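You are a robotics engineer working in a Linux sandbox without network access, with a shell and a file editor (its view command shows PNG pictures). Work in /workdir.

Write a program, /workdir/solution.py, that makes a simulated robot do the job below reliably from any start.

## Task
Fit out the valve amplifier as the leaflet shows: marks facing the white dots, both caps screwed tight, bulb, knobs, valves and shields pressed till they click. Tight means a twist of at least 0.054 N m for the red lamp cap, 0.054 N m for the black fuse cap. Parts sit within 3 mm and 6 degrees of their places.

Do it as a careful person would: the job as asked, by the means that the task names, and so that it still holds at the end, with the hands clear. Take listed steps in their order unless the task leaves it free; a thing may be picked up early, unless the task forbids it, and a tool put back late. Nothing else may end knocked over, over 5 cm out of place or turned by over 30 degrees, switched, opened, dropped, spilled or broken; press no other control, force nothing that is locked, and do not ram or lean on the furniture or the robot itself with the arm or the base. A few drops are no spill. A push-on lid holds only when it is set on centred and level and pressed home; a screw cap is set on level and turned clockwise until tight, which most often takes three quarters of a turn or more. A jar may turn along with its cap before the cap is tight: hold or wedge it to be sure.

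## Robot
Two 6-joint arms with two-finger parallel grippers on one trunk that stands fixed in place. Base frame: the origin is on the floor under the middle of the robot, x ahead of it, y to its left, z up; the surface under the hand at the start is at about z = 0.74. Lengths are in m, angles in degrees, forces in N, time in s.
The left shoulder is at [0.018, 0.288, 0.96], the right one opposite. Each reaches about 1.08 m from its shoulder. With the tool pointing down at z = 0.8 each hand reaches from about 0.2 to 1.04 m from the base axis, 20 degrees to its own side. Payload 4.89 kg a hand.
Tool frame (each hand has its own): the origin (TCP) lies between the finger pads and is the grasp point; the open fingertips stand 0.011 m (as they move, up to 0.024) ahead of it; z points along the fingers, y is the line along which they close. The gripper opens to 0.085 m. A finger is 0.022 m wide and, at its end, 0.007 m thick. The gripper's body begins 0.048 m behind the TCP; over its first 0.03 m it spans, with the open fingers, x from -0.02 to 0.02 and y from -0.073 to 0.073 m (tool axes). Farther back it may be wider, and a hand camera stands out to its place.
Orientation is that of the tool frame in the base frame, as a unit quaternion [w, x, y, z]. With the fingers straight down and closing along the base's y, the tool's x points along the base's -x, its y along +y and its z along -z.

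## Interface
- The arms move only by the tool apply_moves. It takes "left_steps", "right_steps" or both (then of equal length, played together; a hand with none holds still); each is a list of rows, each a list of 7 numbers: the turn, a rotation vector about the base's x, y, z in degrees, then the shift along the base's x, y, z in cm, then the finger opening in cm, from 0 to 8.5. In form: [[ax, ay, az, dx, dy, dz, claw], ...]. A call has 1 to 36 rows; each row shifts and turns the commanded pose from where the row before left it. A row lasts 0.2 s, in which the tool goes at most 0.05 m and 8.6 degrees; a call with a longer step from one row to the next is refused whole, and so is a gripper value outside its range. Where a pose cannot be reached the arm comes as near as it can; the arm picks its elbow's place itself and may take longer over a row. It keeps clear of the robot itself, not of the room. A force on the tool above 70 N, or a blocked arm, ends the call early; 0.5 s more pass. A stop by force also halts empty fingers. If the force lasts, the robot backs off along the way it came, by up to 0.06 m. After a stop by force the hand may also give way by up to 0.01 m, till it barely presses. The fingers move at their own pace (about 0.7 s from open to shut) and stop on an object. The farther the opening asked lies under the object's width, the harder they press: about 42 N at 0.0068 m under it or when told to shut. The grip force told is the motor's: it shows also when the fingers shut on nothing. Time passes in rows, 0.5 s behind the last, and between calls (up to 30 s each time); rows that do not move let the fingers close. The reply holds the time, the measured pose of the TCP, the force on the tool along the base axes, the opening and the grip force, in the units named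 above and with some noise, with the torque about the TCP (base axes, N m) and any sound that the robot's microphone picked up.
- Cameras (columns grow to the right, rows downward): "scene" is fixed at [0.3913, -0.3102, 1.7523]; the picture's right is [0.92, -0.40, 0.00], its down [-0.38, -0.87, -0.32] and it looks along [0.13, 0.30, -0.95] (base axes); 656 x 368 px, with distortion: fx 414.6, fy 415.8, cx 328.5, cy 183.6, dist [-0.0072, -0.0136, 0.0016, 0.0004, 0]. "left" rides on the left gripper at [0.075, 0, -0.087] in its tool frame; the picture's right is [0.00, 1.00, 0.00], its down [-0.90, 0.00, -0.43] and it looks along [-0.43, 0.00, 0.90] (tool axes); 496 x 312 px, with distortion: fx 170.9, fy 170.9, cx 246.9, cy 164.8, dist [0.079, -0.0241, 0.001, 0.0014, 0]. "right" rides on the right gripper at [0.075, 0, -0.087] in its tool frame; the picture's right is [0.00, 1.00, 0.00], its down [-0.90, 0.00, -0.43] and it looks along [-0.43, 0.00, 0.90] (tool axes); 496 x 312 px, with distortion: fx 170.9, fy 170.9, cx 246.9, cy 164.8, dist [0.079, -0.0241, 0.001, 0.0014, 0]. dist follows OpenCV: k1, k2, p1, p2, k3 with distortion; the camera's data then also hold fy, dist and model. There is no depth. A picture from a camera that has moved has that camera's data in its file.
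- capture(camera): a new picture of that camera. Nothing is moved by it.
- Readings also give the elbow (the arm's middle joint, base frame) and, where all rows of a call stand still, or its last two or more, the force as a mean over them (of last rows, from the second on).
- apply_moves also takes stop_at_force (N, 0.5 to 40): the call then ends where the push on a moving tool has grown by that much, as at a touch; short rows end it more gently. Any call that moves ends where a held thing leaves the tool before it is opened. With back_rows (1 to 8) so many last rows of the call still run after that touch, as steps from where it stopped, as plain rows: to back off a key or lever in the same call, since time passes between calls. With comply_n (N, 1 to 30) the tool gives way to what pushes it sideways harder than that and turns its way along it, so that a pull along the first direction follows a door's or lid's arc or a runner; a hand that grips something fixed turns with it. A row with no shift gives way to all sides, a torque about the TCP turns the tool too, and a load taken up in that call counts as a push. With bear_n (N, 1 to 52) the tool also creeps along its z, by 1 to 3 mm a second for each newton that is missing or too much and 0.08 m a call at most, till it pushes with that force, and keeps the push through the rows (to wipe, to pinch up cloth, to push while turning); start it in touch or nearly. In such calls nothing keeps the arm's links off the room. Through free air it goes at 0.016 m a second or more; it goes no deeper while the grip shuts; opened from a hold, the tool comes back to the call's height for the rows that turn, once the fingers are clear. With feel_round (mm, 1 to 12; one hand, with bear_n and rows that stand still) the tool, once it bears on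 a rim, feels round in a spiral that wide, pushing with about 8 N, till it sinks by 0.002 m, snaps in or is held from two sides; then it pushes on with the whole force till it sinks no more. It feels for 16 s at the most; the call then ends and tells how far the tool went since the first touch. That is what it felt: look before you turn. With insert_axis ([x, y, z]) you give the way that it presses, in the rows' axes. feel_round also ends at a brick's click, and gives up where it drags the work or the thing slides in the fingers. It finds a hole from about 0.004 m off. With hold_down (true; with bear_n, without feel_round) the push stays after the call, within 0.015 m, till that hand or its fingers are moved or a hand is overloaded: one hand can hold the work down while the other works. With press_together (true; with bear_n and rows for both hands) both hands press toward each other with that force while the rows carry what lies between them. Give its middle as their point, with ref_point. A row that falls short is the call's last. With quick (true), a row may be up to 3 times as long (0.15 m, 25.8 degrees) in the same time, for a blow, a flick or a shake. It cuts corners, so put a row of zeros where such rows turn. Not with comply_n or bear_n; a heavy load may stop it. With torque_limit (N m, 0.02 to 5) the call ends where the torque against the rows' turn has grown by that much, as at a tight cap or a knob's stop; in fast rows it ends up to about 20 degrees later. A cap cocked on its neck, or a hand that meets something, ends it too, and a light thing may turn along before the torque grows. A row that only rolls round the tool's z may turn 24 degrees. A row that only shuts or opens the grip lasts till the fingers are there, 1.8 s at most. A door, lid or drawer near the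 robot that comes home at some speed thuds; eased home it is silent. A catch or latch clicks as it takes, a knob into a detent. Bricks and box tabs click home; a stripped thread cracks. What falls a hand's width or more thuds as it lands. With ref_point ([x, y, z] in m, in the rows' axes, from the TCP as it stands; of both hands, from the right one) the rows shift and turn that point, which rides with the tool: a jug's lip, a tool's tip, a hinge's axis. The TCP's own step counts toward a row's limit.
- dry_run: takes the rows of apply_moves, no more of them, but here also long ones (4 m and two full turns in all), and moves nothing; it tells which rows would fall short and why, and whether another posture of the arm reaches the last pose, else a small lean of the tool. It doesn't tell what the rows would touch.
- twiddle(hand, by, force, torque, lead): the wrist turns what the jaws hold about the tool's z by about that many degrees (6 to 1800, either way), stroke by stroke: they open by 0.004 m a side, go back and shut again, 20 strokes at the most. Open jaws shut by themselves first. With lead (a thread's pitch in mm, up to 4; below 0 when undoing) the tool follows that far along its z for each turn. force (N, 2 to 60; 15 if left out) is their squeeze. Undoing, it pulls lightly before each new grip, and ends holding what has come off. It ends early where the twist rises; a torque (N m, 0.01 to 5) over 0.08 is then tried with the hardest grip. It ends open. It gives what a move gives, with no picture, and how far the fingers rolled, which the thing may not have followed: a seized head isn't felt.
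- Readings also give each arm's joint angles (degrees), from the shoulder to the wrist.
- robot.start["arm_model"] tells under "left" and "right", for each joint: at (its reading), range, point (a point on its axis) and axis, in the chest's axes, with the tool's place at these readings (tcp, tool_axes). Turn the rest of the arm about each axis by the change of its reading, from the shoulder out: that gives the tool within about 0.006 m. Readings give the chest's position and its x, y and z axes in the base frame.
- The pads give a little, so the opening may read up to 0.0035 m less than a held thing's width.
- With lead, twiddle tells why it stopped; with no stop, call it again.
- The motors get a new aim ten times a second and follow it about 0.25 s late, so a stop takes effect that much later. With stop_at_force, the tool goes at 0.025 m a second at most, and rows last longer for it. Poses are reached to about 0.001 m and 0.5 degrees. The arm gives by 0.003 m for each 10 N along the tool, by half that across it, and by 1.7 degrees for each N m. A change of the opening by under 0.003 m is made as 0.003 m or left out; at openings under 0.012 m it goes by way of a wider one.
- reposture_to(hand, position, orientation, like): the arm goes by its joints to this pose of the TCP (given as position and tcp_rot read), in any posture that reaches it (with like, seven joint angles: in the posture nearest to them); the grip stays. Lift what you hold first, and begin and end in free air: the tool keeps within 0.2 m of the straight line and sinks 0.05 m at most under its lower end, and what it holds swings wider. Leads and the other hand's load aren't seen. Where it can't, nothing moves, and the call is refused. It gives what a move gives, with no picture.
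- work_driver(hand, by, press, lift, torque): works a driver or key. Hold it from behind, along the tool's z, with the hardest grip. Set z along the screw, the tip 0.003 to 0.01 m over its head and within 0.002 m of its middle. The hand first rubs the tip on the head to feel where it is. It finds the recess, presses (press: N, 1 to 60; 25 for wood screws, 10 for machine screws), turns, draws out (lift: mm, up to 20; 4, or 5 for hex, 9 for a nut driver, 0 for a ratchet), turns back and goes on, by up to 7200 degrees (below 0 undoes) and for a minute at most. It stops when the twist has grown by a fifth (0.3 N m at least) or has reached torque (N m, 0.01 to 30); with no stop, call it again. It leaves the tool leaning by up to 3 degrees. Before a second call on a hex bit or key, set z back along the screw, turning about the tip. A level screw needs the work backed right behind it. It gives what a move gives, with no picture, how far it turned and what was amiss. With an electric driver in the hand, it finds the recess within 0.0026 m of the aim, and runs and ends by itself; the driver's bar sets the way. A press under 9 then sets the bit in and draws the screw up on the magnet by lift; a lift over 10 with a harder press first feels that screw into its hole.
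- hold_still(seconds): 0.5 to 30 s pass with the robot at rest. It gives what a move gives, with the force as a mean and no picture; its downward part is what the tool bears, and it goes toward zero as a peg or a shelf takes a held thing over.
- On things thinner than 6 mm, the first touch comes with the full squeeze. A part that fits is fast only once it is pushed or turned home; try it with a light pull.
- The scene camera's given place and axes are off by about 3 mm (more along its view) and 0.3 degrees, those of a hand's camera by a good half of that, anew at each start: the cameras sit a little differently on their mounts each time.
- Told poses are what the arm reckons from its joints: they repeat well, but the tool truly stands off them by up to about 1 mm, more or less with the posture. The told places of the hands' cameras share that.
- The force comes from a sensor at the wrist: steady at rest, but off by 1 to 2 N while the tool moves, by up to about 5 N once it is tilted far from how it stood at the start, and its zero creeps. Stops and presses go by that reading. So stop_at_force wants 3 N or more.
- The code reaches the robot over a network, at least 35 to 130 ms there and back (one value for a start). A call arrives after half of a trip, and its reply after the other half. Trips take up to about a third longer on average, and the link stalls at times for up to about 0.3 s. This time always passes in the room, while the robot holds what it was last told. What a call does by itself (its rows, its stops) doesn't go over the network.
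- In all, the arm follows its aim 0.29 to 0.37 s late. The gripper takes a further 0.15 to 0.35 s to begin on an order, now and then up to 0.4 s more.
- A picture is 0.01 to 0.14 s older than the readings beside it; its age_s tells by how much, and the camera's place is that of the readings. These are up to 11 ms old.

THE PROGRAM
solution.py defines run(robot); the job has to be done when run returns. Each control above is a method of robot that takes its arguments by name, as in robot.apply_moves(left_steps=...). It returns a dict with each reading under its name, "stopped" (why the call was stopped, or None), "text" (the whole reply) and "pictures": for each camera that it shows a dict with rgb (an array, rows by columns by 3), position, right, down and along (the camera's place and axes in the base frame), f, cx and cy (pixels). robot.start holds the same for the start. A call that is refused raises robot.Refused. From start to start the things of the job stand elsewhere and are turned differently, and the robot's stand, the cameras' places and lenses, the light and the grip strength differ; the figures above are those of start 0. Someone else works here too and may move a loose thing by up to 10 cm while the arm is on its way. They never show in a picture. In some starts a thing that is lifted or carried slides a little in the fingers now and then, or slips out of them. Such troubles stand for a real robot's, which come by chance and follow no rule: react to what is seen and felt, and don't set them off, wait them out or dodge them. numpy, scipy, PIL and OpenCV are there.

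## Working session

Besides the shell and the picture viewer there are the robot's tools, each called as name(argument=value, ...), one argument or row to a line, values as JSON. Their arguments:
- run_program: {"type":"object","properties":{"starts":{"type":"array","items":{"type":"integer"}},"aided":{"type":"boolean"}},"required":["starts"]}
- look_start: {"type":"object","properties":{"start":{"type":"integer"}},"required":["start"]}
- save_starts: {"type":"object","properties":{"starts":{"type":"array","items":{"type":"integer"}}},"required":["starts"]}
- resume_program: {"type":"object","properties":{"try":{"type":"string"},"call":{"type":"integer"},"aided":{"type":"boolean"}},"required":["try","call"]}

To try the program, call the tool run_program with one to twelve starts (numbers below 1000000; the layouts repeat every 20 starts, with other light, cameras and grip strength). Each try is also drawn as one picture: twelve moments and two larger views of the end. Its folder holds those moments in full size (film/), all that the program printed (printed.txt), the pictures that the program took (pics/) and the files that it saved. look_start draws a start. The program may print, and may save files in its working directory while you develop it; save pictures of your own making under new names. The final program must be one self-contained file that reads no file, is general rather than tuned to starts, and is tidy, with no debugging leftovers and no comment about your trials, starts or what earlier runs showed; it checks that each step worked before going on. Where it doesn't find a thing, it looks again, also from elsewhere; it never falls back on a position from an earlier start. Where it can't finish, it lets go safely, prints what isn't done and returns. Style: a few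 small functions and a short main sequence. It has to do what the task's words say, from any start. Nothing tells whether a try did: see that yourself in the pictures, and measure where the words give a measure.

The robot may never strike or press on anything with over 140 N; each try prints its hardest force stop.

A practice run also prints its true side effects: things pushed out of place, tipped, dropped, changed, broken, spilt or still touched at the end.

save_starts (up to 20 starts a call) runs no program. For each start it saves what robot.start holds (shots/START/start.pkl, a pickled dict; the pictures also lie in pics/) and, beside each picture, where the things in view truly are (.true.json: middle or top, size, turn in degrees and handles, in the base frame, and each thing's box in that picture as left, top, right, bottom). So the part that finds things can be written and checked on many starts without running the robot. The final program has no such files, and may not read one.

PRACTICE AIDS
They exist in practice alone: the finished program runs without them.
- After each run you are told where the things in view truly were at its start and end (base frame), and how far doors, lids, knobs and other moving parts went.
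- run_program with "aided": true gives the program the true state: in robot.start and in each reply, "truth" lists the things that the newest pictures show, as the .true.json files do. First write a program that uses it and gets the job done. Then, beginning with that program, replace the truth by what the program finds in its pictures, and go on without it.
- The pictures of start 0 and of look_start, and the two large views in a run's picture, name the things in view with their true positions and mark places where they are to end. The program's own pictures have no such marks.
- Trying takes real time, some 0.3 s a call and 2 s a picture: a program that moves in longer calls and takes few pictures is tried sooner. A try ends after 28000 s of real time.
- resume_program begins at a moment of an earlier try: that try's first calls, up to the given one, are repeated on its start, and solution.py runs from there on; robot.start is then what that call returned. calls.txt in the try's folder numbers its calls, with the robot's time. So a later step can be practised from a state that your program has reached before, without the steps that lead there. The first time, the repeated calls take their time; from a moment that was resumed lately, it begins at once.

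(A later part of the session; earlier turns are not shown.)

```bash
cd /workdir && cat src/5_hands.py
```

```text
# ---------------------------------------------------------------- picking up

class Grasp(NamedTuple):
    """A part as it rests, and the pose in which an arm takes it with fingers that close to a width."""
    arm: Arm
    part: Part
    pose: Pose
    width: float
    opening: float

    def in_tool(self, points):
        return (points - self.pose.at) @ self.pose.axes

    @property
    def foot(self):
        return self.in_tool(self.part.point(0))

    def moved(self, place, angle):
        """The same grasp of the part at rest in another place. One that has toppled is tipped over on the way."""
        part, pose = self.part, self.pose
        tipped = part.toppled and pose.tilt > 40
        laid = at_rest(part.kind, place, angle, part.kind.pitch if tipped else part.pitch)
        yaw = angle + (90 + part.pitch if tipped and part.stands else pose.yaw - part.heading)
        pose = Pose(laid.middle + 0.004 * tipped * UP, yaw, pose.tilt - 75 * tipped, pose.lean)
        return self._replace(part=laid, pose=pose.carrying(self.in_tool(part.middle)))


def fingers_at(tips, width, *angles):
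    return Pose(tips, *angles).carrying([0, 0, fingertip(width)])


def across(part, length, spare, turn, *angles):
    """Fingers on both sides of a part, with their lowest corner just over the ground and well below its middle.

    Turned askew, they bring a lying part into line as they close.
    """
    kind, aim = part.kind, Pose(part.point(length), part.heading + turn, *angles)
    sine, cosine = np.abs(level(90 - turn * (abs(part.pitch) < 90))[:2])
    opening = (2 * kind.radius + 0.022 * sine) / cosine + spare
    down, (along, aside) = aim._replace(tilt=0).axes[:, 2], np.abs(aim.axes[2, :2])
    for ground in DECK + np.array([0.002, 0.0072, 0.0124]) if part.on_deck else [RACK if part.aloft else TABLE]:
        depth = min(aim.at[2] - ground, 0.017) - 0.0006 - aside * (opening / 2 + 0.008)
        tips = aim.at + (0.011 * along - depth) / down[2] * down
        if depth > 0.0023 and opening < WIDE:
            yield fingers_at(tips, kind.width, *aim[1:]), kind.width, opening


def ways_to_fit(part, spare):
    """Poses, widths and openings of the grasps in which a part can be stood on its foot."""
    kind = part.kind
    if abs(part.pitch) == 90:
        tips = part.point(kind.hold if kind.length < 0.05 else kind.length - 0.024)
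        for tilt, yaw in product((0, 8, 15, -15, 24), sorted(wrap(part.heading + 22.5 + np.arange(0, 360, 45)), key=abs)):
            yield fingers_at(tips + abs(tilt) / 10000 * UP, kind.width, yaw, tilt), kind.width, kind.width + 0.001 + spare
        return
    for shift, tilt in product([0, -0.004, 0.004] if kind.length > 0.05 else [0], (45, 52, 38)):
        yield from across(part, kind.hold + shift, spare, 0, tilt)


def ways_to_shift(part, spare):
    """Poses, widths and openings of the grasps in which a part can be put down elsewhere, the plainest first."""
    kind = part.kind
    for turn, tilt in product(range(0, 360, 45) if abs(part.pitch) == 90 else [0], (45, 52)) if part.toppled else ():
        yield from across(part, 0.6 * kind.length, spare, turn, tilt)
    if abs(part.pitch) == 90:
        yield from [] if part.in_wood else ways_to_fit(part, spare)
        return
    shifts = [0, 0.12, -0.12, 0.24, -0.24] if kind.length > 0.05 else [0]
    ways = product((0, 7, 14, -14, 25, -25), (0, 4, -4, 9, -9, 15, -15, 22, -22), shifts, (0, 180))
    for tilt, lean, shift, turn in sorted(ways, key=lambda way: np.abs(way) @ [1, 2, 50, 0]):
        yield from across(part, kind.length * (0.5 + shift), spare, turn, tilt, lean)
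    ways = product((0, 7, 14), np.arange(-0.008, 0.009, 0.002), (0, 5, -5, 10, -10), (90, -90)) if kind.length < 0.06 else ()
    for tilt, aside, skew, turn in sorted(ways, key=lambda way: np.abs(way) @ [1, 2000, 1, 0]):
        if abs(aside) + abs(np.radians(skew)) * kind.length / 2 < 0.0085:
            tips = part.middle + (0.001 + tilt / 5000 - kind.height) * UP + aside * level(part.heading + 90)
            yield fingers_at(tips, kind.length, part.heading + turn + skew, tilt), kind.length, kind.length + spare
    ways = product((15, -15, 30, -30, 40, -40, 50, -50), (0, 14), (0, 4, -4, 8, -8), (0, 180)) if kind.length > 0.06 else ()
    for skew, tilt, lean, turn in ways:
        yield from across(part, kind.length / 2, spare, turn + skew, tilt, lean)


def seat_pose(grasp, seat, obstacles):
    """The pose that has a grasped part at home in its seat, or None."""
    amp, part = grasp.arm.amp, grasp.part
    tilt = grasp.pose.tilt + part.pitch - 90
    turns = [grasp.pose.yaw - part.heading] if part.kind in KNOBS else [0, 15, -15, 30, -30, 50, -50]
    poses = [Pose(amp.point(seat.u, seat.v, seat.home), amp.yaw + turn, tilt).carrying(grasp.foot) for turn in turns]
    return next(iter(obstacles.free(grasp.arm, poses, grasp.width + 0.008)), None)


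def find_grasp(bench, part, care, seat=None):
    """A grasp with so much spare opening and margin; given a seat, one that reaches it too."""
    spare, margin = care
    around, at_seat = Obstacles(bench.heights(part), margin), seat and Obstacles(bench.heights(part, seat), 0.002)
    watcher = bench.watcher(part)
    for arm in sorted(bench.arms, key=lambda arm: (arm is not watcher, np.linalg.norm(arm.base - part.middle))):
        for way in (ways_to_fit if seat else ways_to_shift)(part, spare):
            grasp = Grasp(arm, part, *way)
            if around.free(arm, [grasp.pose], grasp.opening) and (not seat or seat_pose(grasp, seat, at_seat)):
                return grasp
    return None


def pick_up(bench, grasp):
    arm, part, pose = grasp[:3]
    arm.opening = grasp.opening
    bench.travel(arm, pose.raised(0.045))
    arm.settle(pose.raised(0.045))
    if not arm.move(pose.raised(0.004), step=0.005, stop_at_force=6):
        arm.move(pose)
        arm.settle(pose)
        arm.grip(grasp.width - 0.007)
        shift = (arm.pose.at - pose.at) @ pose.axes * [1, 0, 1] @ pose.axes.T
        arm.held = grasp._replace(pose=pose._replace(at=pose.at + shift, tilt=arm.pose.tilt))
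    if not arm.holds:
        arm.held = None
        arm.grip(grasp.opening)
        arm.move(pose.raised(0.045), step=0.01)
        bench.missed.append(part)
        inspect(bench, part, arm, 0.11)
        raise Trouble(f"the fingers did not find the {part.kind.name}")
    bench.remove(part)
    arm.move(arm.pose.raised(0.03), step=0.01)
    check_hold(arm)


def check_hold(arm):
    if not arm.holds:
        raise Trouble(f"the {arm.held.part.kind.name} has left the fingers")


def let_go(arm, rise=0.04):
    arm.grip(arm.width + 0.008)
    arm.held = None
    arm.move(arm.pose.raised(rise), step=0.015)


def handy(bench, part, seat):
    """Whether a part could be taken up for its seat, or a toppled one so as to tip it over."""
    grasp = find_grasp(bench, part, ROOMY, not part.toppled and seat)
    return grasp and (grasp.pose.tilt > 40 or not part.toppled)


def lay_aside(bench, arm):
    """Puts the part in the hand down in the open, turned so that it can be taken up for its seat."""
    held, heights = arm.held, bench.heights()
    seat = next(seat for seat in SEATS if seat.kind is held.part.kind and seat not in bench.loaded)
    clearance = CELL * cv2.distanceTransform(bench.table * (heights < TABLE + 0.001), cv2.DIST_L2, 3)
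    merit = clearance.clip(0, 0.06) - 0.05 * np.linalg.norm(PLACES - bench.amp.point(-0.15, 0)[:2], axis=-1)
    around = Obstacles(heights, 0.006)
    for _ in range(25):
        place = PLACES[peak(merit)]
        merit[np.linalg.norm(PLACES - place, axis=-1) < 0.025] = -1
        for angle in (180, 135, -135, 90, -90, 45, -45):
            laid = held.moved(place, angle)
            if (clearance[cell(laid.part.point(np.linspace(0, laid.part.kind.length, 9)))].min() > laid.part.kind.radius + 0.012
                    and around.free(arm, [laid.pose], held.opening)
                    and (laid.part.toppled != held.part.toppled or handy(bench, laid.part, seat))):
                bench.travel(arm, laid.pose.raised(0.04))
                if not arm.move(laid.pose.raised(0.008), step=0.005, stop_at_force=6):
                    arm.lower(0.016, 3)
                let_go(arm)
                bench.laid = laid.part
                bench.candidates += [laid.part] * laid.part.stands
                return inspect(bench, laid.part, arm)
    raise Trouble("there is no room on the mat")


def ways_to_nudge(part):
    """A lying part's shift, and where the shut fingertips start and end that roll it aside or push it along."""
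    kind, along, side = part.kind, level(part.heading), level(part.heading + 90)
    top = part.point(0.35 * kind.length if kind is POWER else kind.length / 2) + kind.radius * UP
    for shift in (0.006 * side, -0.006 * side):
        yield shift, top, top + 2 * shift
    for way, length, aside in product((along, -along), (0.03, 0.06, 0.1), (0, 0.004, -0.004, 0.008, -0.008)):
        behind = part.middle - (kind.length / 2 + 0.015) * way + aside * side + (0.003 - kind.height) * UP
        yield length * way, behind, behind + (length + 0.006) * way


def find_nudge(bench, part):
    """The nudge that wins a part the most room for the least way: the arm, the shift, and the first and last pose."""
    if abs(part.pitch) == 90:
        return None
    heights, radius = bench.heights(part), part.kind.radius
    obstacles = Obstacles(heights, 0.002)
    floor = bench.table * (heights < part.middle[2] - 0.002) * (heights > part.middle[2] - radius - 0.003)
    gaps = (CELL * cv2.distanceTransform(floor, cv2.DIST_L2, 3) - radius).clip(None, 0.03)
    body = part.point(np.linspace(radius / 2, part.kind.length - radius / 2, 12))
    now = gaps[cell(body)]

    def merit(shift):
        passed = gaps[cell(body + np.linspace(0, 1, 12)[:, None, None] * shift)]
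        return (passed[-1] - now).mean() - 0.05 * np.linalg.norm(shift) if passed.min() > min(now.min(), 0) - 0.003 else -1

    for shift, *tips in sorted(ways_to_nudge(part), key=lambda way: -merit(way[0])):
        for arm in sorted(bench.arms, key=lambda arm: np.linalg.norm(arm.base - part.middle)):
            for turn, tilt in product((0, 180, 90, -90, 45, -45, 135, -135), (0, 10)) if merit(shift) > 0 else ():
                poses = [fingers_at(point, 0, heading(shift) + turn, tilt) for point in np.linspace(*tips, 6)]
                if len(obstacles.free(arm, poses, 0)) == len(poses):
                    return arm, shift, poses[0], poses[-1]
    return None


def nudge(bench, part):
    """Gets a lying part out from what it lies against."""
    found = find_nudge(bench, part)
    if not found:
        bench.missed.append(part)
        inspect(bench, part)
        raise Trouble(f"the {part.kind.name} is out of reach")
    arm, shift, start, end = found
    arm.opening = 0
    bench.travel(arm, start.raised(0.03))
    arm.settle(start.raised(0.03))
    if np.linalg.norm(shift) < 0.01:
        arm.lower(0.036, 3)
        arm.rows([[0, 0, 0, *(shift / 5)]] * 10 + [np.zeros(6)] * 3, bear_n=3)
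    elif not arm.move(start, step=0.002, stop_at_force=4):
        arm.move(end, step=0.003, stop_at_force=5)
    arm.move(arm.pose.raised(0.03), step=0.002)
    inspect(bench, part._replace(middle=part.middle + shift), arm, 0.11)


ROOMY, CLOSE, TIGHT, BRUSHING = (0.014, 0.004), (0.008, 0.002), (0.005, 0), (0.005, -0.002)


def choose_grasp(bench, parts, seat):
    """The best grasp of any of some parts, and whether it leads straight to the seat."""
    for care, direct in ((ROOMY, True), (CLOSE, True), (ROOMY, False), (CLOSE, False), (TIGHT, True), (TIGHT, False)):
        for part in parts:
            awkward = part.toppled or part.aloft or bench.misses(part) and not part.in_wood
            grasp = not (direct and awkward) and find_grasp(bench, part, care, direct and seat)
            if grasp:
                return grasp, direct
    for other in bench.parts:
        if other.kind is not seat.kind and any(other.overlaps(part, 1.5) for part in parts):
            grasp = find_grasp(bench, other, CLOSE)
            if grasp:
                return grasp, False
    return None if find_nudge(bench, parts[0]) else find_grasp(bench, parts[0], BRUSHING), False


def fetch(bench, seat, surveys):
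    """Brings a part for a seat into a hand, shifting it or its neighbours first where it must. Returns that arm."""
    for _ in range(16):
        parts = [part for part in bench.parts if part.kind is seat.kind and (part.fit > 0.7 or not surveys)]
        parts = [part for part in parts if part.on_deck] or parts
        parts.sort(key=lambda part: (not bench.watcher(part), -part.fit))
        if not parts:
            if not surveys:
                break
            bench.missed = bench.missed if surveys[1:] else []
            survey(bench, surveys.pop())
            continue
        grasp, direct = choose_grasp(bench, parts, seat)
        part = grasp.part if grasp else parts[0]
        if not bench.watcher(part) or grasp and grasp.arm is not bench.watcher(part):
            inspect(bench, part, grasp and grasp.arm)
        elif not grasp:
            nudge(bench, part)
            if part.on_deck:
                search_deck(bench, part.kind)
        else:
            pick_up(bench, grasp)
            if direct:
                return grasp.arm
            lay_aside(bench, grasp.arm)
    raise Trouble(f"no {seat.kind.name} could be picked up")
```

```bash
cd /workdir && cat src/3_bench.py
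```

```text
# ---------------------------------------------------------------- maps of the bench

CELL = 0.002
ORIGIN = np.array([0.0, -0.9])
CELLS = (650, 900)
PLACES = ORIGIN + CELL * grid(*map(np.arange, CELLS))


def cell(points):
    """Row and column of points in a map of the bench."""
    index = np.rint((points[..., :2] - ORIGIN) / CELL).astype(int)
    return index[..., 0].clip(0, CELLS[0] - 1), index[..., 1].clip(0, CELLS[1] - 1)


def window(centre, reach):
    return tuple(map(slice, cell(centre - reach), cell(centre + reach)))


def halved(area):
    """The places of a window at half the cells' size."""
    return grid(*[(start + CELL * (np.arange(2 * span.start, 2 * span.stop) - 0.5) / 2)
                  for start, span in zip(ORIGIN, area)])


def footprint(solids):
    mask = np.zeros(CELLS, np.uint8)
    for points in solids:
        cv2.fillConvexPoly(mask, cv2.convexHull(np.stack(cell(points)[::-1], -1).astype(np.int32)), 1)
    return mask


def tones_of(view, table):
    """A picture's brightness, redness and blueness against those of the mat on the table, as logarithms."""
    tone, area = np.log(view.rgb + 12) @ np.float32([[0.33, 1, 0], [0.34, -1, -1], [0.33, 0, 1]]), window(view.at, 0.25)
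    below, free = view.sample(at_height(PLACES[area], TABLE), tone, view.free)
    grey = below[(free * table[area] > 0.99) & (np.abs(below[..., 1:]).max(-1) < 0.25)]
    tone, mat = tone - np.median(grey if len(grey) else tone.reshape(-1, 3), 0), 0
    for spread in (0.3, 0.2, 0.12):
        weight = view.free * np.exp(-0.5 * (((tone - mat) / np.float32([spread, 0.06, 0.06])) ** 2).sum(-1))
        sums = cv2.resize(np.dstack([tone * weight[..., None], weight]), None, fx=0.25, fy=0.25,
                          interpolation=cv2.INTER_AREA)
        sums = cv2.GaussianBlur(sums, (0, 0), 1.2 / (view.at[2] - TABLE))
        mat = cv2.resize(sums[..., :3] / (sums[..., 3:] + 0.005), tone.shape[1::-1])
    return tone - mat


class Plan:
    """The table as seen from above, in tones, pieced together from views."""

    def __init__(self):
        self.tones = np.zeros((*CELLS, 4), np.float32)
        self.weights = np.full(CELLS, 1e-4, np.float32)

    def add(self, views, table):
        """Each view counts most straight below its camera, and there replaces what was seen before."""
        self.weights = np.minimum(self.weights, 0.02)
        for view in views:
            height = view.at[2] - TABLE
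            area = window(view.at, 0.9 * height)
            tone, free = view.sample(at_height(halved(area), TABLE + 0.012), tones_of(view, table), view.free)
            plain = cv2.morphologyEx(tone[..., 0], cv2.MORPH_OPEN, disc(3))
            glints = cv2.GaussianBlur(np.minimum(tone[..., 0] - plain, 0.3), (0, 0), 1.5)
            tone, free = (cv2.resize(image, None, fx=0.5, fy=0.5, interpolation=cv2.INTER_AREA)
                          for image in (np.dstack([plain, tone[..., 1:], glints]), free))
            weight = (free > 0.99) * np.exp(-((PLACES[area] - view.at[:2]) ** 2).sum(-1) / (0.3 * height) ** 2)
            self.weights[area] += weight
            self.tones[area] += (tone - self.tones[area]) * (weight / self.weights[area])[..., None]

    def wipe(self, part):
        self.tones[cv2.dilate(footprint(part.solids()), disc(2)) > 0] = 0

    def wood(self):
        tan = (np.abs(self.tones[..., 1] - 0.21) < 0.1) & (np.abs(self.tones[..., 2] + 0.33) < 0.15)
        return cv2.morphologyEx(tan.astype(np.uint8), cv2.MORPH_OPEN, disc(2))

    def pieces(self, length, width):
        """The middle and heading of the wooden things of a size."""
        for outline in cv2.findContours(self.wood(), cv2.RETR_EXTERNAL, cv2.CHAIN_APPROX_NONE)[0]:
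            middle, sides, angle = cv2.minAreaRect(np.ascontiguousarray(outline[..., ::-1]))
            if np.abs(CELL * np.sort(sides) - [width, length]).max() < 0.18 * length:
                yield ORIGIN + CELL * np.array(middle), angle + 90 * (sides[1] > sides[0])

    def grey(self, darkest):
        light, colour = self.tones[..., 0], np.abs(self.tones[..., 1:3]).max(-1)
        return ((colour < 0.09) & (darkest < light) & (light < 0.2) & (self.weights > 3e-4)).astype(np.uint8)

    def mat(self, covered):
        """The mat, with an area where it is known to be covered, and with the gaps closed that things on it make."""
        bare = cv2.morphologyEx(self.grey(-0.2) * (self.tones[..., 3] < 0.03), cv2.MORPH_OPEN, disc(4))
        _, labels, stats, _ = cv2.connectedComponentsWithStats(bare)
        bare = np.isin(labels, 1 + np.flatnonzero(stats[1:, cv2.CC_STAT_AREA] > 0.008 / CELL ** 2))
        return cv2.morphologyEx(bare | covered, cv2.MORPH_CLOSE, np.ones((75, 75), np.uint8))

    def search(self, kinds, dropped, region):
        """What may be parts at rest in a region. Those of a kind that was dropped may be toppled or on the rack."""
        if not region.any():
            return []
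        tones = self.tones * (1 - cv2.dilate(self.wood(), disc(1)))[..., None]
        column, row, width, height = cv2.boundingRect(cv2.dilate(region, np.ones((51, 51))))
        area = np.s_[row:row + height, column:column + width]
        places, wanted, found = PLACES[area], region[area], []
        rack = footprint(Frame(*middle, angle).box((-0.087, 0.087), (-0.047, 0.047), (0, 0))
                         for middle, angle in self.pieces(0.18, 0.1))
        toppled = [(kind, pitch) for kind, pitch in TOPPLED_PITCHES if kind in dropped and kind in kinds]
        for kind, pitch in [(kind, kind.pitch) for kind in dict.fromkeys(kinds)] + toppled:
            fits, headings = match(tones[area], kind, pitch, np.arange(0, 360, 12), CELL)
            fits *= wanted
            for _ in range(kinds.count(kind) + 5):
                best = peak(fits)
                if fits[best] > 0.5:
                    part = refine(tones, at_rest(kind, places[best], headings[best], pitch))
                    found.append(part.raised((RACK - TABLE) * rack[cell(part.middle)] * (kind in dropped)))
                    fits[np.linalg.norm(places - places[best], axis=-1) < 1.5 * kind.radius] = 0
        return found


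def refine(tones, part):
    """A roughly placed part's exact place and heading, tried both ways round."""
    area = window(part.middle, part.kind.length / 2 + 0.018)
    places, tones = halved(area), cv2.resize(tones[area], None, fx=2, fy=2, interpolation=cv2.INTER_CUBIC)
    angles = np.add.outer([0, 180], part.heading + np.arange(-9, 10, 2)).ravel() % 360
    fits, headings = match(tones, part.kind, part.pitch, angles, CELL / 2)
    fits *= np.linalg.norm(places - part.middle[:2], axis=-1) < 0.007
    weights = (fits - fits.max() + 0.015).clip(0) * (np.abs(wrap(headings - headings[peak(fits)])) < 90)
    return at_rest(part.kind, np.tensordot(weights, places) / weights.sum(), headings[peak(fits)], part.pitch, fits.max())


class Obstacles:
    """A height map, grown by the room that the gripper and the arm want round them."""

    def __init__(self, heights, margin):
        self.near = (cv2.dilate if margin > 0 else cv2.erode)(heights, disc(abs(margin) / CELL))
        ball = 0.065 ** 2 - ((4 * CELL * grid(*[np.arange(-8, 9)] * 2)) ** 2).sum(-1)
        coarse = cv2.dilate(heights, disc(2))[2::4, 2::4]
        coarse = grey_dilation(coarse, footprint=ball > 0, structure=np.sqrt(ball.clip(0)))
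        self.far = cv2.resize(coarse, CELLS[::-1])

    def room(self, arm, poses, opening, load=()):
        """For each of an array of poses, how far the tool could sink; NaN where it is out of reach."""
        boxes = [*gripper_boxes(round(opening, 3)), *load]
        margins = np.concatenate([np.full(len(box), 0 if i < 4 else 0.005) for i, box in enumerate(boxes)])
        points = poses.at[:, None] + np.concatenate(boxes) @ poses.axes.transpose(0, 2, 1)
        links, in_reach = arm.links(poses)
        room = np.minimum((points[..., 2] - self.near[cell(points)] - margins).min(1),
                          (links[..., 2] - self.far[cell(links)]).min(1))
        return np.where(in_reach, room, np.nan)

    def free(self, arm, poses, opening):
        """Those of a list of poses that an arm can take."""
        room = self.room(arm, Pose(*map(np.array, zip(*poses))), opening)
        return [pose for pose, free in zip(poses, room >= 0) if free]


# ---------------------------------------------------------------- the bench

class Frame(NamedTuple):
    """The place of the amplifier, or of the middle of the leaflet's foot."""
    x: float
    y: float
    yaw: float

    def point(self, u, v, z=DECK):
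        u, v, z = (np.asarray(value)[..., None] for value in (u, v, z))
        return [self.x, self.y, 0] + u * level(self.yaw) + v * level(self.yaw + 90) + z * UP

    def box(self, *spans):
        return self.point(*grid(*[np.linspace(*span, 5) for span in spans]).reshape(-1, 3).T)

    def map(self):
        """u and v of each cell of the bench."""
        return [(PLACES - self[:2]) @ level(self.yaw + turn)[:2] for turn in (0, 90)]


class Bench:
    """What is known of the things on the table, and the arms' ways among them."""

    def __init__(self, robot):
        self.arms = [Arm(robot, "left"), Arm(robot, "right")]
        self.amp = self.leaflet = None
        self.plan = Plan()
        self.clutter = np.full(CELLS, TABLE + 0.12, np.float32)
        self.table = None
        self.candidates, self.parts, self.missed, self.dropped, self.loaded = [], [], [], [], []
        self.worker = self.arms[1]
        self.watched = self.laid = self.deck_view = None

    def solids(self, without=None):
        """The amplifier and what stands on it, but for one seat."""
        amp = self.amp
        solids = [amp.box((-0.087, 0.095), (-0.151, 0.151), (TABLE, DECK)),
                  amp.box((0.037, 0.088), (-0.128, -0.046), (DECK, DECK + 0.064)),
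                  amp.box((0.04, 0.088), (-0.016, 0.109), (DECK, DECK + 0.053))]
        for seat in SEATS:
            top = min(other.clear for other in SEATS if other.shares_place(seat))
            if seat in self.loaded:
                top = (seat.inside if seat is self.loaded[-1] else seat.home) + seat.kind.length
            if not (without and without.shares_place(seat)):
                ring = seat.kind.width / 2 * level(np.arange(0, 360, 30))
                solids.append(np.concatenate([amp.point(seat.u, seat.v, z) + ring for z in (DECK, top)]))
        return solids

    def heights(self, part=None, seat=None):
        """The height of everything, but for a part and a seat."""
        heights = self.clutter.copy()
        heights[:round(0.22 / CELL)] = 0.82
        others = self.parts + [other for other in self.candidates if other.stands]
        loose = [solid for other in others if not part or other.distance(part.middle) > 0.007 for solid in other.solids()]
        for solid in loose + (self.solids(seat) if self.amp else []):
            np.maximum(heights, footprint([solid]) * np.float32(solid[:, 2].max()), out=heights)
        return heights

    def wanted(self):
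        return [seat.kind for seat in SEATS if seat not in self.loaded]

    def misses(self, part):
        """How often the fingers have failed to find such a part there."""
        return sum(other.kind is part.kind and other.distance(part.middle) < 0.008 for other in self.missed)

    def take_in(self, views, centre, reach):
        """Brings the list of loose parts and the clutter up to date round a point."""
        leaflet = self.leaflet.box((0, 0.15), (-0.21, 0.21), (TABLE, TABLE))
        leaflet = np.concatenate([leaflet, leaflet + 1.9 * np.outer((leaflet - leaflet[0]) @ level(self.leaflet.yaw), UP)])
        for view in views:
            view.hide([leaflet, *self.solids()])
        self.plan.add(views, footprint([self.amp.box((-0.22, 0.2), (-0.32, 0.4), (0, 0))]))
        mat = self.plan.mat(footprint(self.solids()))
        region = cv2.dilate(mat, disc(8)) * (np.linalg.norm(PLACES - centre[:2], axis=-1) < reach) * (self.backdrop() < 0.02)
        kept = [part for part in self.candidates if part.distance(centre) > reach - 0.005 or part.stands or part.on_deck]
        kinds = [kind for kind in self.wanted() if kind is not FUSE or not any(p.kind is FUSE and p.stands for p in kept)]
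        self.candidates = kept + [part._replace(fit=part.fit * 0.87 ** self.misses(part))
                                  for part in self.plan.search(kinds, self.dropped, region)]
        self.parts = assign(self.candidates, self.wanted())
        self.map_clutter(mat)

    def backdrop(self):
        """The height of the sloping leaflets and the wall behind."""
        (u, v), (behind, along) = self.amp.map(), self.leaflet.map()
        leaflets = np.maximum((behind + 0.004) * (np.abs(along) < 0.218), (u - 0.19) * ((v > 0.39) | (v < -0.55)))
        return np.maximum(2 * leaflets, u > 0.39)

    def map_clutter(self, mat):
        """What is neither mat nor part is taken as a finger high."""
        self.table = footprint([PLACES[mat > 0]])
        resting = footprint(solid for part in self.parts if not part.stands for solid in part.solids())
        known = self.plan.grey(-2) * cv2.dilate(mat, disc(8)) | cv2.dilate(resting, disc(1))
        beyond = CELL * cv2.distanceTransform(1 - self.table, cv2.DIST_L2, 3) * (self.amp.map()[0] > -0.2)
        rise = np.maximum((RACK - TABLE) * self.table, (beyond - 0.04).clip(0, 0.08))
        rise *= cv2.morphologyEx(1 - known, cv2.MORPH_OPEN, disc(3))
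        self.clutter = (TABLE + np.maximum(rise, self.backdrop())).astype(np.float32)

    def watcher(self, part):
        """The arm for which a part has just been looked at, if it has."""
        return self.watched[0] if self.watched and part.distance(self.watched[1]) < 0.012 else None

    def remove(self, part):
        self.plan.wipe(part)
        self.candidates = [other for other in self.candidates if not other.overlaps(part)]
        self.parts = [other for other in self.parts if not other.overlaps(part)]
        self.watched = None

    def travel(self, arm, goal):
        """Up, across as low as is safe, and down to a pose, with the other arm out of the way."""
        for other in self.arms:
            if other is not arm and goal is not arm.home and np.linalg.norm(other.pose.at - other.home.at) > 0.02:
                self.travel(other, other.home)
        obstacles, start = Obstacles(self.heights(), 0.01), arm.pose
        load = [arm.held.in_tool(np.concatenate(arm.held.part.solids()))] if arm.held else []
        hub = np.array([0.48, 0.15 * arm.sign, DECK + 0.1])
        for via in ([], [start._replace(at=goal.at)], [goal._replace(at=start.at)],
                    [start._replace(at=hub), goal._replace(at=hub)],
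                    [Pose(start.at, start.yaw), Pose(hub, start.yaw), Pose(hub, goal.yaw), Pose(goal.at, goal.yaw)]):
            corners = [start, *via, goal]
            way = Pose(*map(np.concatenate, zip(*(arm.between(a, b, 0.01) for a, b in zip(corners, corners[1:])))))
            top = np.nanmax(way.at[:, 2] - obstacles.room(arm, way, arm.opening, load)) + 0.01
            if arm.links(way)[1][3:].all() and top < DECK + 0.3:
                break
        corners = [pose.raised(max(0, min(top, DECK + 0.3) - pose.at[2])) for pose in corners]
        if arm.move(*corners, goal, step=0.02 if arm.held else 0.04):
            raise Trouble(f"the arm was stopped on its way: {arm.reply['stopped']}")

    def look_from(self, eyes, yaws, arms=None):
        """A picture with the camera at the first of some points that an arm can bring it to."""
        obstacles = Obstacles(self.heights(), 0.012)
        for eye in np.atleast_2d(eyes):
            poses = [Pose(eye, yaw).carrying([0.075, 0, -0.087]) for yaw in yaws]
            for arm in arms or sorted(self.arms, key=lambda arm: np.linalg.norm(arm.base - eye)):
                for pose in obstacles.free(arm, poses, arm.opening):
                    self.travel(arm, pose)
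                    return arm.look()
        return None

    def look_down(self, place, arm=None):
        """A picture from close above a place, or failing that from nearer the amplifier."""
        inward = level(heading(self.amp.point(-0.1, 0) - place))
        eyes = [at_height(place[:2], TABLE + height) + aside * inward
                for aside in (0, 0.04, 0.08) for height in (0.17, 0.21, 0.25)]
        yaws = [0, 45, -45, 90, -90, 135, -135, 180]
        return (arm and self.look_from(eyes[:3], yaws, [arm])) or self.look_from(eyes, yaws)
```

```bash
cd /workdir && cat src/4_find.py; cat fuse_exp.py; cat ed.py mk.sh
```

```text
# ---------------------------------------------------------------- finding the amplifier

def find_panel(view):
    """The amplifier's rough place by its red panel, and how well that matches."""
    best = (-1, None)
    pattern = np.pad(np.ones((19, 100), np.float32) / 1900, 7, constant_values=-1 / 1862)
    for yaw in range(-40, 41, 2):
        frame = Frame(0.6, 0, yaw)
        u, v = np.arange(-0.3, 0.3, 0.003), np.arange(-0.5, 0.5, 0.003)
        rgb, = view.sample(frame.point(u[:, None], v), view.rgb)
        redness = np.clip(rgb @ np.float32([1, -2, 1]) / (rgb.sum(-1) + 30) / 0.15, 0, 1)
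        _, score, _, (column, row) = cv2.minMaxLoc(cv2.matchTemplate(redness, pattern, cv2.TM_CCORR))
        if score > best[0]:
            best = (score, Frame(*frame.point(u[row + 16] + 0.0573, v[column + 56] + 0.0015)[:2], yaw))
    return best


def find_dots(view, amp, reach):
    """The white dots near where they are expected, as (number, pixel)."""
    step, near = 0.0004, 12
    offsets = np.arange(-round(reach / step) - 20, round(reach / step) + 21) * step
    patches, answers = [amp.point(u + offsets[:, None], v + offsets) for u, v in DOTS], []
    for patch in patches:
        rgb, free = view.sample(patch, view.rgb, view.free)
        white = cv2.GaussianBlur(rgb.min(-1), (0, 0), 2.5)
        spot = white - np.max([np.roll(white, way, (0, 1)) + np.roll(white, np.negative(way), (0, 1))
                               for way in ((0, 10), (7, 7), (10, 0), (7, -7))], 0) / 2
        answers.append(np.where(cv2.erode(free, np.ones((25, 25))) > 0.99, spot, 0))
    together = sum(answer.clip(0, 30) for answer in answers)[20:-20, 20:-20]
    row, column = np.add(peak(cv2.GaussianBlur(together, (0, 0), 2)), 20)
    close = np.s_[row - near:row + near + 1, column - near:column + near + 1]
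    found = []
    for number, (patch, answer) in enumerate(zip(patches, answers)):
        weight = (answer[close] - 0.6 * answer[close].max()).clip(0)
        if answer[close].max() > 8 and weight[1:-1, 1:-1].sum() > 0.97 * weight.sum():
            found.append((number, view.project(np.tensordot(weight, patch[close]) / weight.sum())))
    return found


def fit_dots(views, amp, reach, mount=()):
    """The amplifier's place from the dots in some views; given a mount, that is fitted too."""
    dots = [find_dots(view, amp, reach) for view in views]
    if sum(map(len, dots)) < 5 * len(views):
        raise Trouble("the white dots are not seen")

    def errors(x):
        places = Frame(*x[:3]).point(*np.transpose(DOTS))
        for view in views if len(mount) else []:
            view.remount(x[3:])
        gaps = [view.project(places[number]) - pixel for view, found in zip(views, dots) for number, pixel in found]
        return np.concatenate([*gaps, 50 * (x[3:] - mount)])

    x = least_squares(errors, [*amp, *mount], loss="cauchy", f_scale=0.3, x_scale="jac").x
    return Frame(*x[:3]), x[3:]


def find_amplifier(bench):
    for x, y in ((0.5, 0.03), (0.5, 0.25), (0.5, -0.25), (0.62, 0.1), (0.62, -0.1)):
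        view = bench.look_from(np.array([x, y, TABLE + 0.42]), [0])
        score, amp = find_panel(view) if view else (0, None)
        if score > 0.2:
            bench.amp = amp
            return
    raise Trouble("the amplifier is not found")


def calibrate(bench, arm):
    """Finds how an arm's camera sits on it, and where that arm has the amplifier."""
    amp = bench.amp
    spots = [(-0.08, 0, 0.22, 0), (-0.06, 0.07, 0.2, 0), (-0.06, -0.07, 0.2, 0),
             (-0.03, -0.09, 0.21, 85), (-0.03, 0.09, 0.21, -85)]
    views = [bench.look_from(amp.point(u, v, DECK + z), [amp.yaw + yaw], arms=[arm]) for u, v, z, yaw in spots]
    views = [view for view in views if view]
    amp, _ = fit_dots(views[:1], amp, 0.06)
    for _ in range(3):
        amp, arm.mount = fit_dots(views, amp, 0.006, arm.mount)
    bench.amp = arm.amp = amp


def amplifier_stays(bench):
    """Whether the white dots still show where the amplifier was found."""
    amp = bench.worker.amp
    view = bench.look_from(amp.point(-0.03, 0, DECK + 0.225), amp.yaw + np.array([0, 45, -45]), [bench.worker])
    bench.deck_view = bench.deck_view or view
    dots = find_dots(view, amp, 0.006) if view else []
    gaps = [np.linalg.norm(view.project(amp.point(*DOTS[number])) - pixel) for number, pixel in dots]
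    return len(gaps) >= 4 and np.percentile(gaps, 70) < 1


def find_leaflet(views, amp):
    """The leaflet's foot is the long edge from mat to white behind the amplifier."""
    u, v, found = np.arange(0.13, 0.27, 0.002), np.arange(-0.4, 0.4, 0.004), []
    for frame in (amp._replace(yaw=amp.yaw + turn) for turn in range(-8, 9)):
        points = frame.point(u[:, None], v, TABLE)
        light, free = np.stack([view.sample(points, np.log(view.rgb[..., 1] + 12), view.free) for view in views], 1)
        weight = free[:, 4:] * free[:, :-4] * (np.linalg.norm(points[2:-2] - [[[view.at]] for view in views], axis=-1) ** -4)
        edge = ((light[:, 4:] - light[:, :-4]).clip(-0.3, 0.3) * weight).sum(0) / (weight.sum(0) + 1)
        edge = cv2.blur(edge, (105, 3))
        row, column = peak(edge)
        found.append((edge.max(), Frame(*points[row + 2, column, :2], frame.yaw)))
    return max(found)[1]


# ---------------------------------------------------------------- finding the parts

def standing(kind, place, fit):
    foot = TABLE + {FUSE: 0.005, SMALL: 0.012}.get(kind, 0.0075)
    return Part(kind, at_height(place, foot + kind.length / 2), 0, 90, fit)


def holes(bench):
    """The fuse and the valves as they would stand in each hole of their block and rack."""
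    found = [standing(FUSE, middle + way * level(angle)[:2], 0.65)
             for middle, angle in bench.plan.pieces(0.08, 0.03) for way in (0.02, -0.02)]
    for middle, angle in bench.plan.pieces(0.18, 0.1):
        inward = level(angle + 90)[:2] * np.sign(level(angle + 90)[:2] @ (bench.amp[:2] - middle))
        found += [standing(kind, middle + side * inward + way * level(angle)[:2], 0.65) for way in (-0.06, 0, 0.06)
                  for kind, side in ((SMALL, -0.025), (POWER, 0.025), (RECTIFIER, 0.025))]
    return found


def find_top(view, table, part):
    """A standing part where its top shows best as a disc of metal with wood round it; it fits by over 0.7 if it does."""
    places, radius = halved(window(part.middle, 0.035)), part.kind.width / 2
    tone, = view.sample(at_height(places, part.point(part.kind.length - radius / 2)[2]), tones_of(view, table))
    metal = ((tone[..., 2] + 0.28) / 0.17).clip(0, 1) * ((tone[..., 0] + 0.35) / 0.3).clip(0, 1)
    inner, outer = (disc(size).astype(np.float32) for size in (900 * radius, 1000 * radius + 4))
    top, both = cv2.filter2D(metal, -1, inner), cv2.filter2D(metal, -1, outer)
    fits = top / inner.sum() - (both - top) / (outer.sum() - inner.sum())
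    fits *= np.linalg.norm(places - part.middle[:2], axis=-1) < 0.01
    weights = (fits - 0.85 * fits.max()).clip(0) + 1e-9
    return standing(part.kind, np.tensordot(weights, places) / weights.sum(), (fits.max() > 0.35) * (0.8 + fits.max() / 6))


def find_upright(views, table, part, reach=0.01):
    """A long part that stands on the mat near a place; it fits by over 0.7 if all views show its upper end there."""
    kind, places, found = part.kind, halved(window(part.middle, reach + 0.02)), []
    top = at_height(places, TABLE + kind.length - kind.width / 4 * (kind is not SHIELD))
    lights = [view.sample(top, tones_of(view, table)[..., 0] * view.free)[0] for view in views]
    shares = np.linalg.norm(grid(*[np.arange(-20, 21)] * 2), axis=-1) / max(500 * kind.width, 8)
    ends = {SHIELD: [(90, WASHER, 0.2), (-90, RIM, 0.3)], FUSE: [(90, SPOT, 0.16)]}.get(kind, [(90, DOME, 0.18)])
    for pitch, profile, gain in ends:
        tone = np.interp(shares, SHARES, profile)
        weight = np.float32((shares < 1.25) & np.isfinite(tone))
        tone = weight * np.nan_to_num(tone)
        fits = np.min([2 * cv2.filter2D(light, -1, tone) / (cv2.filter2D(light ** 2, -1, weight) + (tone ** 2).sum())
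                       for light in lights], 0) * (np.linalg.norm(places - part.middle[:2], axis=-1) < reach)
        found.append(at_rest(kind, places[peak(fits)], 0, pitch, 0.6 + gain * fits.max()))
    return max(found, key=lambda other: other.fit)


def oriented(bench, view, part):
    """A part with the heading that its outline does not tell. A dropped knob that shows no mark is upside down."""
    laid, backward = bench.laid, False
    if part.kind in KNOBS and abs(part.pitch) == 90 and not part.on_deck:
        mark = find_mark(view, part._replace(pitch=90))
        return part._replace(heading=mark or 0, pitch=-90 if mark is None and part.kind in bench.dropped else 90)
    if part.kind is SMALL and part.pitch == 0:
        backward = like_getter(view, part, -1) > like_getter(view, part, 1)
    if laid and part.kind is laid.kind and part.kind in (SHIELD, FUSE_CAP) and part.distance(laid.middle) < 0.05:
        backward = abs(wrap(part.heading - laid.heading)) > 90
    return part._replace(heading=wrap(part.heading + 180 * backward))


def inspect(bench, part, arm=None, reach=0.07):
    """Looks at a part from close above, and puts right what is known of it and its neighbours."""
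    view = bench.look_down(part.middle, arm)
    if not view:
        return bench.remove(part)
    if part.stands:
        found = [find_top(view, bench.table, other) if other.in_wood else find_upright([view], bench.table, other)
                 for other in bench.candidates if other.stands and other.overlaps(part)]
        bench.candidates = [other for other in bench.candidates if not (other.stands and other.overlaps(part))]
        bench.candidates += [other for other in found if other.fit > 0.7 and bench.misses(other) < 3]
    bench.take_in([view], part.middle, reach)
    bench.watched = arm or view.arm, part.middle
    bench.parts = [oriented(bench, view, other) if bench.watcher(other) else other for other in bench.parts]


def search_deck(bench, kind):
    """Looks whether a part has come to lie on the amplifier, by what has changed in the picture of it."""
    before, amp = bench.deck_view, bench.amp
    bench.travel(before.arm, before.pose)
    places = amp.point(np.arange(-0.12, 0.11, 0.001)[:, None], np.arange(-0.18, 0.18, 0.001), DECK + kind.height + 0.001)
    (old, old_free), (new, new_free) = (view.sample(places, np.log(view.rgb + 12), view.free)
                                        for view in (before, before.arm.look()))
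    new -= np.median(new - old, (0, 1))
    change = np.maximum(new - cv2.dilate(old, disc(1)), cv2.erode(old, disc(1)) - new).max(-1) * (old_free * new_free > 0.99)
    count, labels = cv2.connectedComponents(cv2.morphologyEx(np.uint8(change > 0.3), cv2.MORPH_CLOSE, disc(2)))
    bench.candidates = [part for part in bench.candidates if not part.on_deck]
    for blob in (places[labels == label] for label in range(1, count)):
        middle = blob.mean(0)
        u, v = (values[cell(middle)] for values in amp.map())
        if len(blob) > 1e6 * kind.radius * kind.length and abs(u) < 0.083 and abs(v) < 0.144:
            bench.candidates.append(Part(kind, middle, heading(np.linalg.eigh(np.cov(blob.T))[1][:, -1]), kind.pitch, 0.99))
    bench.parts, bench.watched = assign(bench.candidates, bench.wanted()), None


def search_mat(bench, fallen):
    """Looks for a part round where it fell. A long one may have landed on its end, so the camera first keeps high."""
    if fallen.kind.length > 0.03:
        eyes = at_height(fallen.middle[:2] + [[0, 0.035], [0, -0.035]], TABLE + 0.25)
        views = [view for view in (bench.look_from(eye, [0, 45, -45]) for eye in eyes) if view]
        upright = views and find_upright(views, bench.table, fallen, 0.09)
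        bench.candidates += [upright] if upright and upright.fit > 0.7 else []
    inspect(bench, fallen, reach=0.11)


def survey(bench, shift=0.0):
    """Looks over the whole table, and closely at what is doubtful."""
    amp, views = bench.amp, []
    for v in np.arange(0.3 + shift, -0.31 - shift, -0.2):
        for u, yaws in ((-0.19, [0]), (-0.03, [0]), (0.14, [0, *(-np.copysign([60, 100, 140], v))])):
            views.append(bench.look_from(amp.point(u + shift / 2, v, TABLE + 0.26), amp.yaw + np.array(yaws)))
    views, seen = [view for view in views if view], []
    bench.candidates = [part for part in bench.candidates if part.stands and not part.in_wood]
    bench.leaflet = find_leaflet(views, amp)
    bench.take_in(views, amp.point(0, 0), 0.5)
    bench.candidates += holes(bench)
    bench.parts = assign(bench.candidates, bench.wanted())
    for _ in range(14):
        for part in bench.parts:
            if part.fit < 0.7 and (part.in_wood or all(part.distance(place) > 0.01 for place in seen)):
                seen.append(part.middle)
                inspect(bench, part)
                break
    bench.candidates = [part for part in bench.candidates if not part.in_wood or part.fit > 0.7]
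    bench.parts = assign(bench.candidates, bench.wanted())


def get_ready(bench):
    bench.deck_view = None
    find_amplifier(bench)
    for arm in bench.arms:
        calibrate(bench, arm)
    survey(bench)
import sys; sys.path.insert(0,'/workdir')
import dev, sol, numpy as np, pickle
from sol import *
from up_exp import stand
def lay(b,arm):
    g=arm.held; H=b.heights(); cl=CELL*cv2.distanceTransform(b.table*(H<TABLE+.001),cv2.DIST_L2,3)
    merit=cl.clip(0,.05)-.05*np.linalg.norm(PLACES-b.amp.point(-.13,np.random.uniform(-.2,.2))[:2],axis=-1); o=Obstacles(H,.004)
    for _ in range(30):
        place=PLACES[peak(merit)]; merit[np.linalg.norm(PLACES-place,axis=-1)<.02]=-1
        for home in o.free(arm,[Pose(at_height(place,TABLE+.008),y,t).carrying(g.foot) for y in np.random.uniform(-90,90,8) for t in (-30,30)],.03):
            b.travel(arm,home.raised(.002)); w=arm.opening; arm.grip(arm.width+.02); arm.move(arm.pose.raised(.07),step=.015); arm.grip(w); dev.log('LAID',g.part.kind.name,place); raise Trouble('test drop')
def run(robot):
    spy=dev.instrument(sol,robot); S=sol; b=Bench(spy); S.get_ready(b); si=S.set_in; todo=[lay,stand]
    def set_in(b,arm,seat):
        if todo: todo.pop()(b,arm)
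        return si(b,arm,seat)
    S.set_in=set_in
    print([S.see_to(b,SEATS[n]) for n in (0,)]); S.stand_clear(b)
def sub(f,a,b,n=1):
    f=f if '.' in f else __import__('glob').glob(f'/workdir/src/{f}_*.py')[0]
    s=open(f).read(); assert a in s,(f,a); open(f,'w').write(s.replace(a,b) if n==0 else s.replace(a,b,n))
def put(f,name,text):
    """replace a top-level def/class (or method if name starts with spaces)"""
    import re
    f=f if '.' in f else __import__('glob').glob(f'/workdir/src/{f}_*.py')[0]
    s=open(f).read(); ind=' '*(len(name)-len(name.lstrip())); name=name.strip()
    m=re.search(rf'^{ind}(def|class) {name}\b.*\n(?:(?:{ind} .*)?\n)*',s+'\n',re.M); assert m,name
    body=m.group(0); tail=len(body)-len(body.rstrip('\n'))
    s=(s+'\n')[:m.start()]+(text.strip('\n')+'\n'*tail if text.strip() else '')+(s+'\n')[m.end():]
    open(f,'w').write(s.rstrip('\n')+'\n')
#!/bin/bash
cat /workdir/src/[0-9]*.py > /workdir/sol.py
```

```bash
cd /workdir && ls runs | tail -4; ls runs/048_start8 | head; grep -v '^  #' runs/048_start8/log.txt | cut -c1-170 | tail -40; cat wrap.py
```

```text
047_start8
048_start17
048_start4
048_start8
calls.txt
deck_002.pkl
deck_004.pkl
deck_007.pkl
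deck_015.pkl
deck_019.pkl
deck_036.pkl
deck_053.pkl
deck_070.pkl
film
LAY fuse
INSPECT 66 fuse [0.498 0.016] h180 fit1.00 -> fuse [0.498 0.016] h1 fit0.88 err[0.1 0.1] yaw-90.0
PICK left fuse [0.498 0.016] h1 fit0.88 yaw1 tilt0 open20.0
HELD fuse 6.5 [16.2 -0.  22. ]
LAY fuse
INSPECT 67 fuse [0.498 0.016] h180 fit1.00 -> fuse [0.499 0.019] h1 fit0.86 err[ 0.5 -0. ] yaw90.0
PICK left fuse [0.499 0.019] h1 fit0.86 yaw1 tilt0 open20.0
HELD fuse 6.1 [16.2 -0.  21.7]
LAY fuse
INSPECT 68 fuse [0.498 0.016] h180 fit1.00 -> fuse [0.498 0.017] h-1 fit0.89 err[0.5 0.5] yaw-90.0
PICK left fuse [0.498 0.017] h-1 fit0.89 yaw-1 tilt0 open20.0
HELD fuse 6.1 [16.   0.  22.4]
LAY fuse
INSPECT 69 fuse [0.498 0.016] h180 fit1.00 -> fuse [0.499 0.015] h-1 fit0.90 err[0.  0.5] yaw90.0
SAYS Trouble: no fuse could be picked up call 989
STAYS 70 True [0.3 0.3 0.3 0.3 0.2 1.3 0.2 0.2]
INSPECT 71 fuse [0.499 0.015] h359 fit0.90 -> fuse [0.499 0.015] h1 fit0.90 err[0.2 0.5] yaw90.0
PICK left fuse [0.499 0.015] h1 fit0.90 yaw1 tilt0 open20.0
HELD fuse 6.1 [15.8  0.  21.8]
LAY fuse
INSPECT 72 fuse [0.498 0.016] h180 fit1.00 -> fuse [0.499 0.016] h-1 fit0.88 err[ 1.1 -0.2] yaw90.0
PICK left fuse [0.499 0.016] h-1 fit0.88 yaw-1 tilt0 open20.0
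HELD fuse 6.5 [15.6  0.  21.9]
LAY fuse
INSPECT 73 fuse [0.498 0.016] h180 fit1.00 -> fuse [0.499 0.016] h-1 fit0.89 err[0.8 0.5] yaw-90.0
PICK left fuse [0.499 0.016] h-1 fit0.89 yaw-1 tilt0 open20.0
HELD fuse 6.1 [16.   0.  21.6]
LAY fuse
INSPECT 74 fuse [0.498 0.016] h180 fit1.00 -> fuse [0.499 0.016] h1 fit0.88 err[1.1 0.2] yaw90.0
PICK left fuse [0.499 0.016] h1 fit0.88 yaw1 tilt0 open20.0
HELD fuse 6.1 [15.8 -0.  22. ]
LAY fuse
INSPECT 75 fuse [0.498 0.016] h180 fit1.00 -> fuse [0.499 0.017] h-1 fit0.89 err[0.9 0.5] yaw-90.0
PICK left fuse [0.499 0.017] h-1 fit0.89 yaw-1 tilt0 open20.0
HELD fuse 6.5 [15.9 -0.  21.3]
LAY fuse
SAYS Trouble: there is no room on the mat call 1068
LAY fuse
SAYS Trouble: there is no room on the mat call 1069
FAILED fuse
import sys; sys.path.insert(0,'/workdir')
import dev, sol
def run(robot):
    sol.run(dev.instrument(sol,robot))
```

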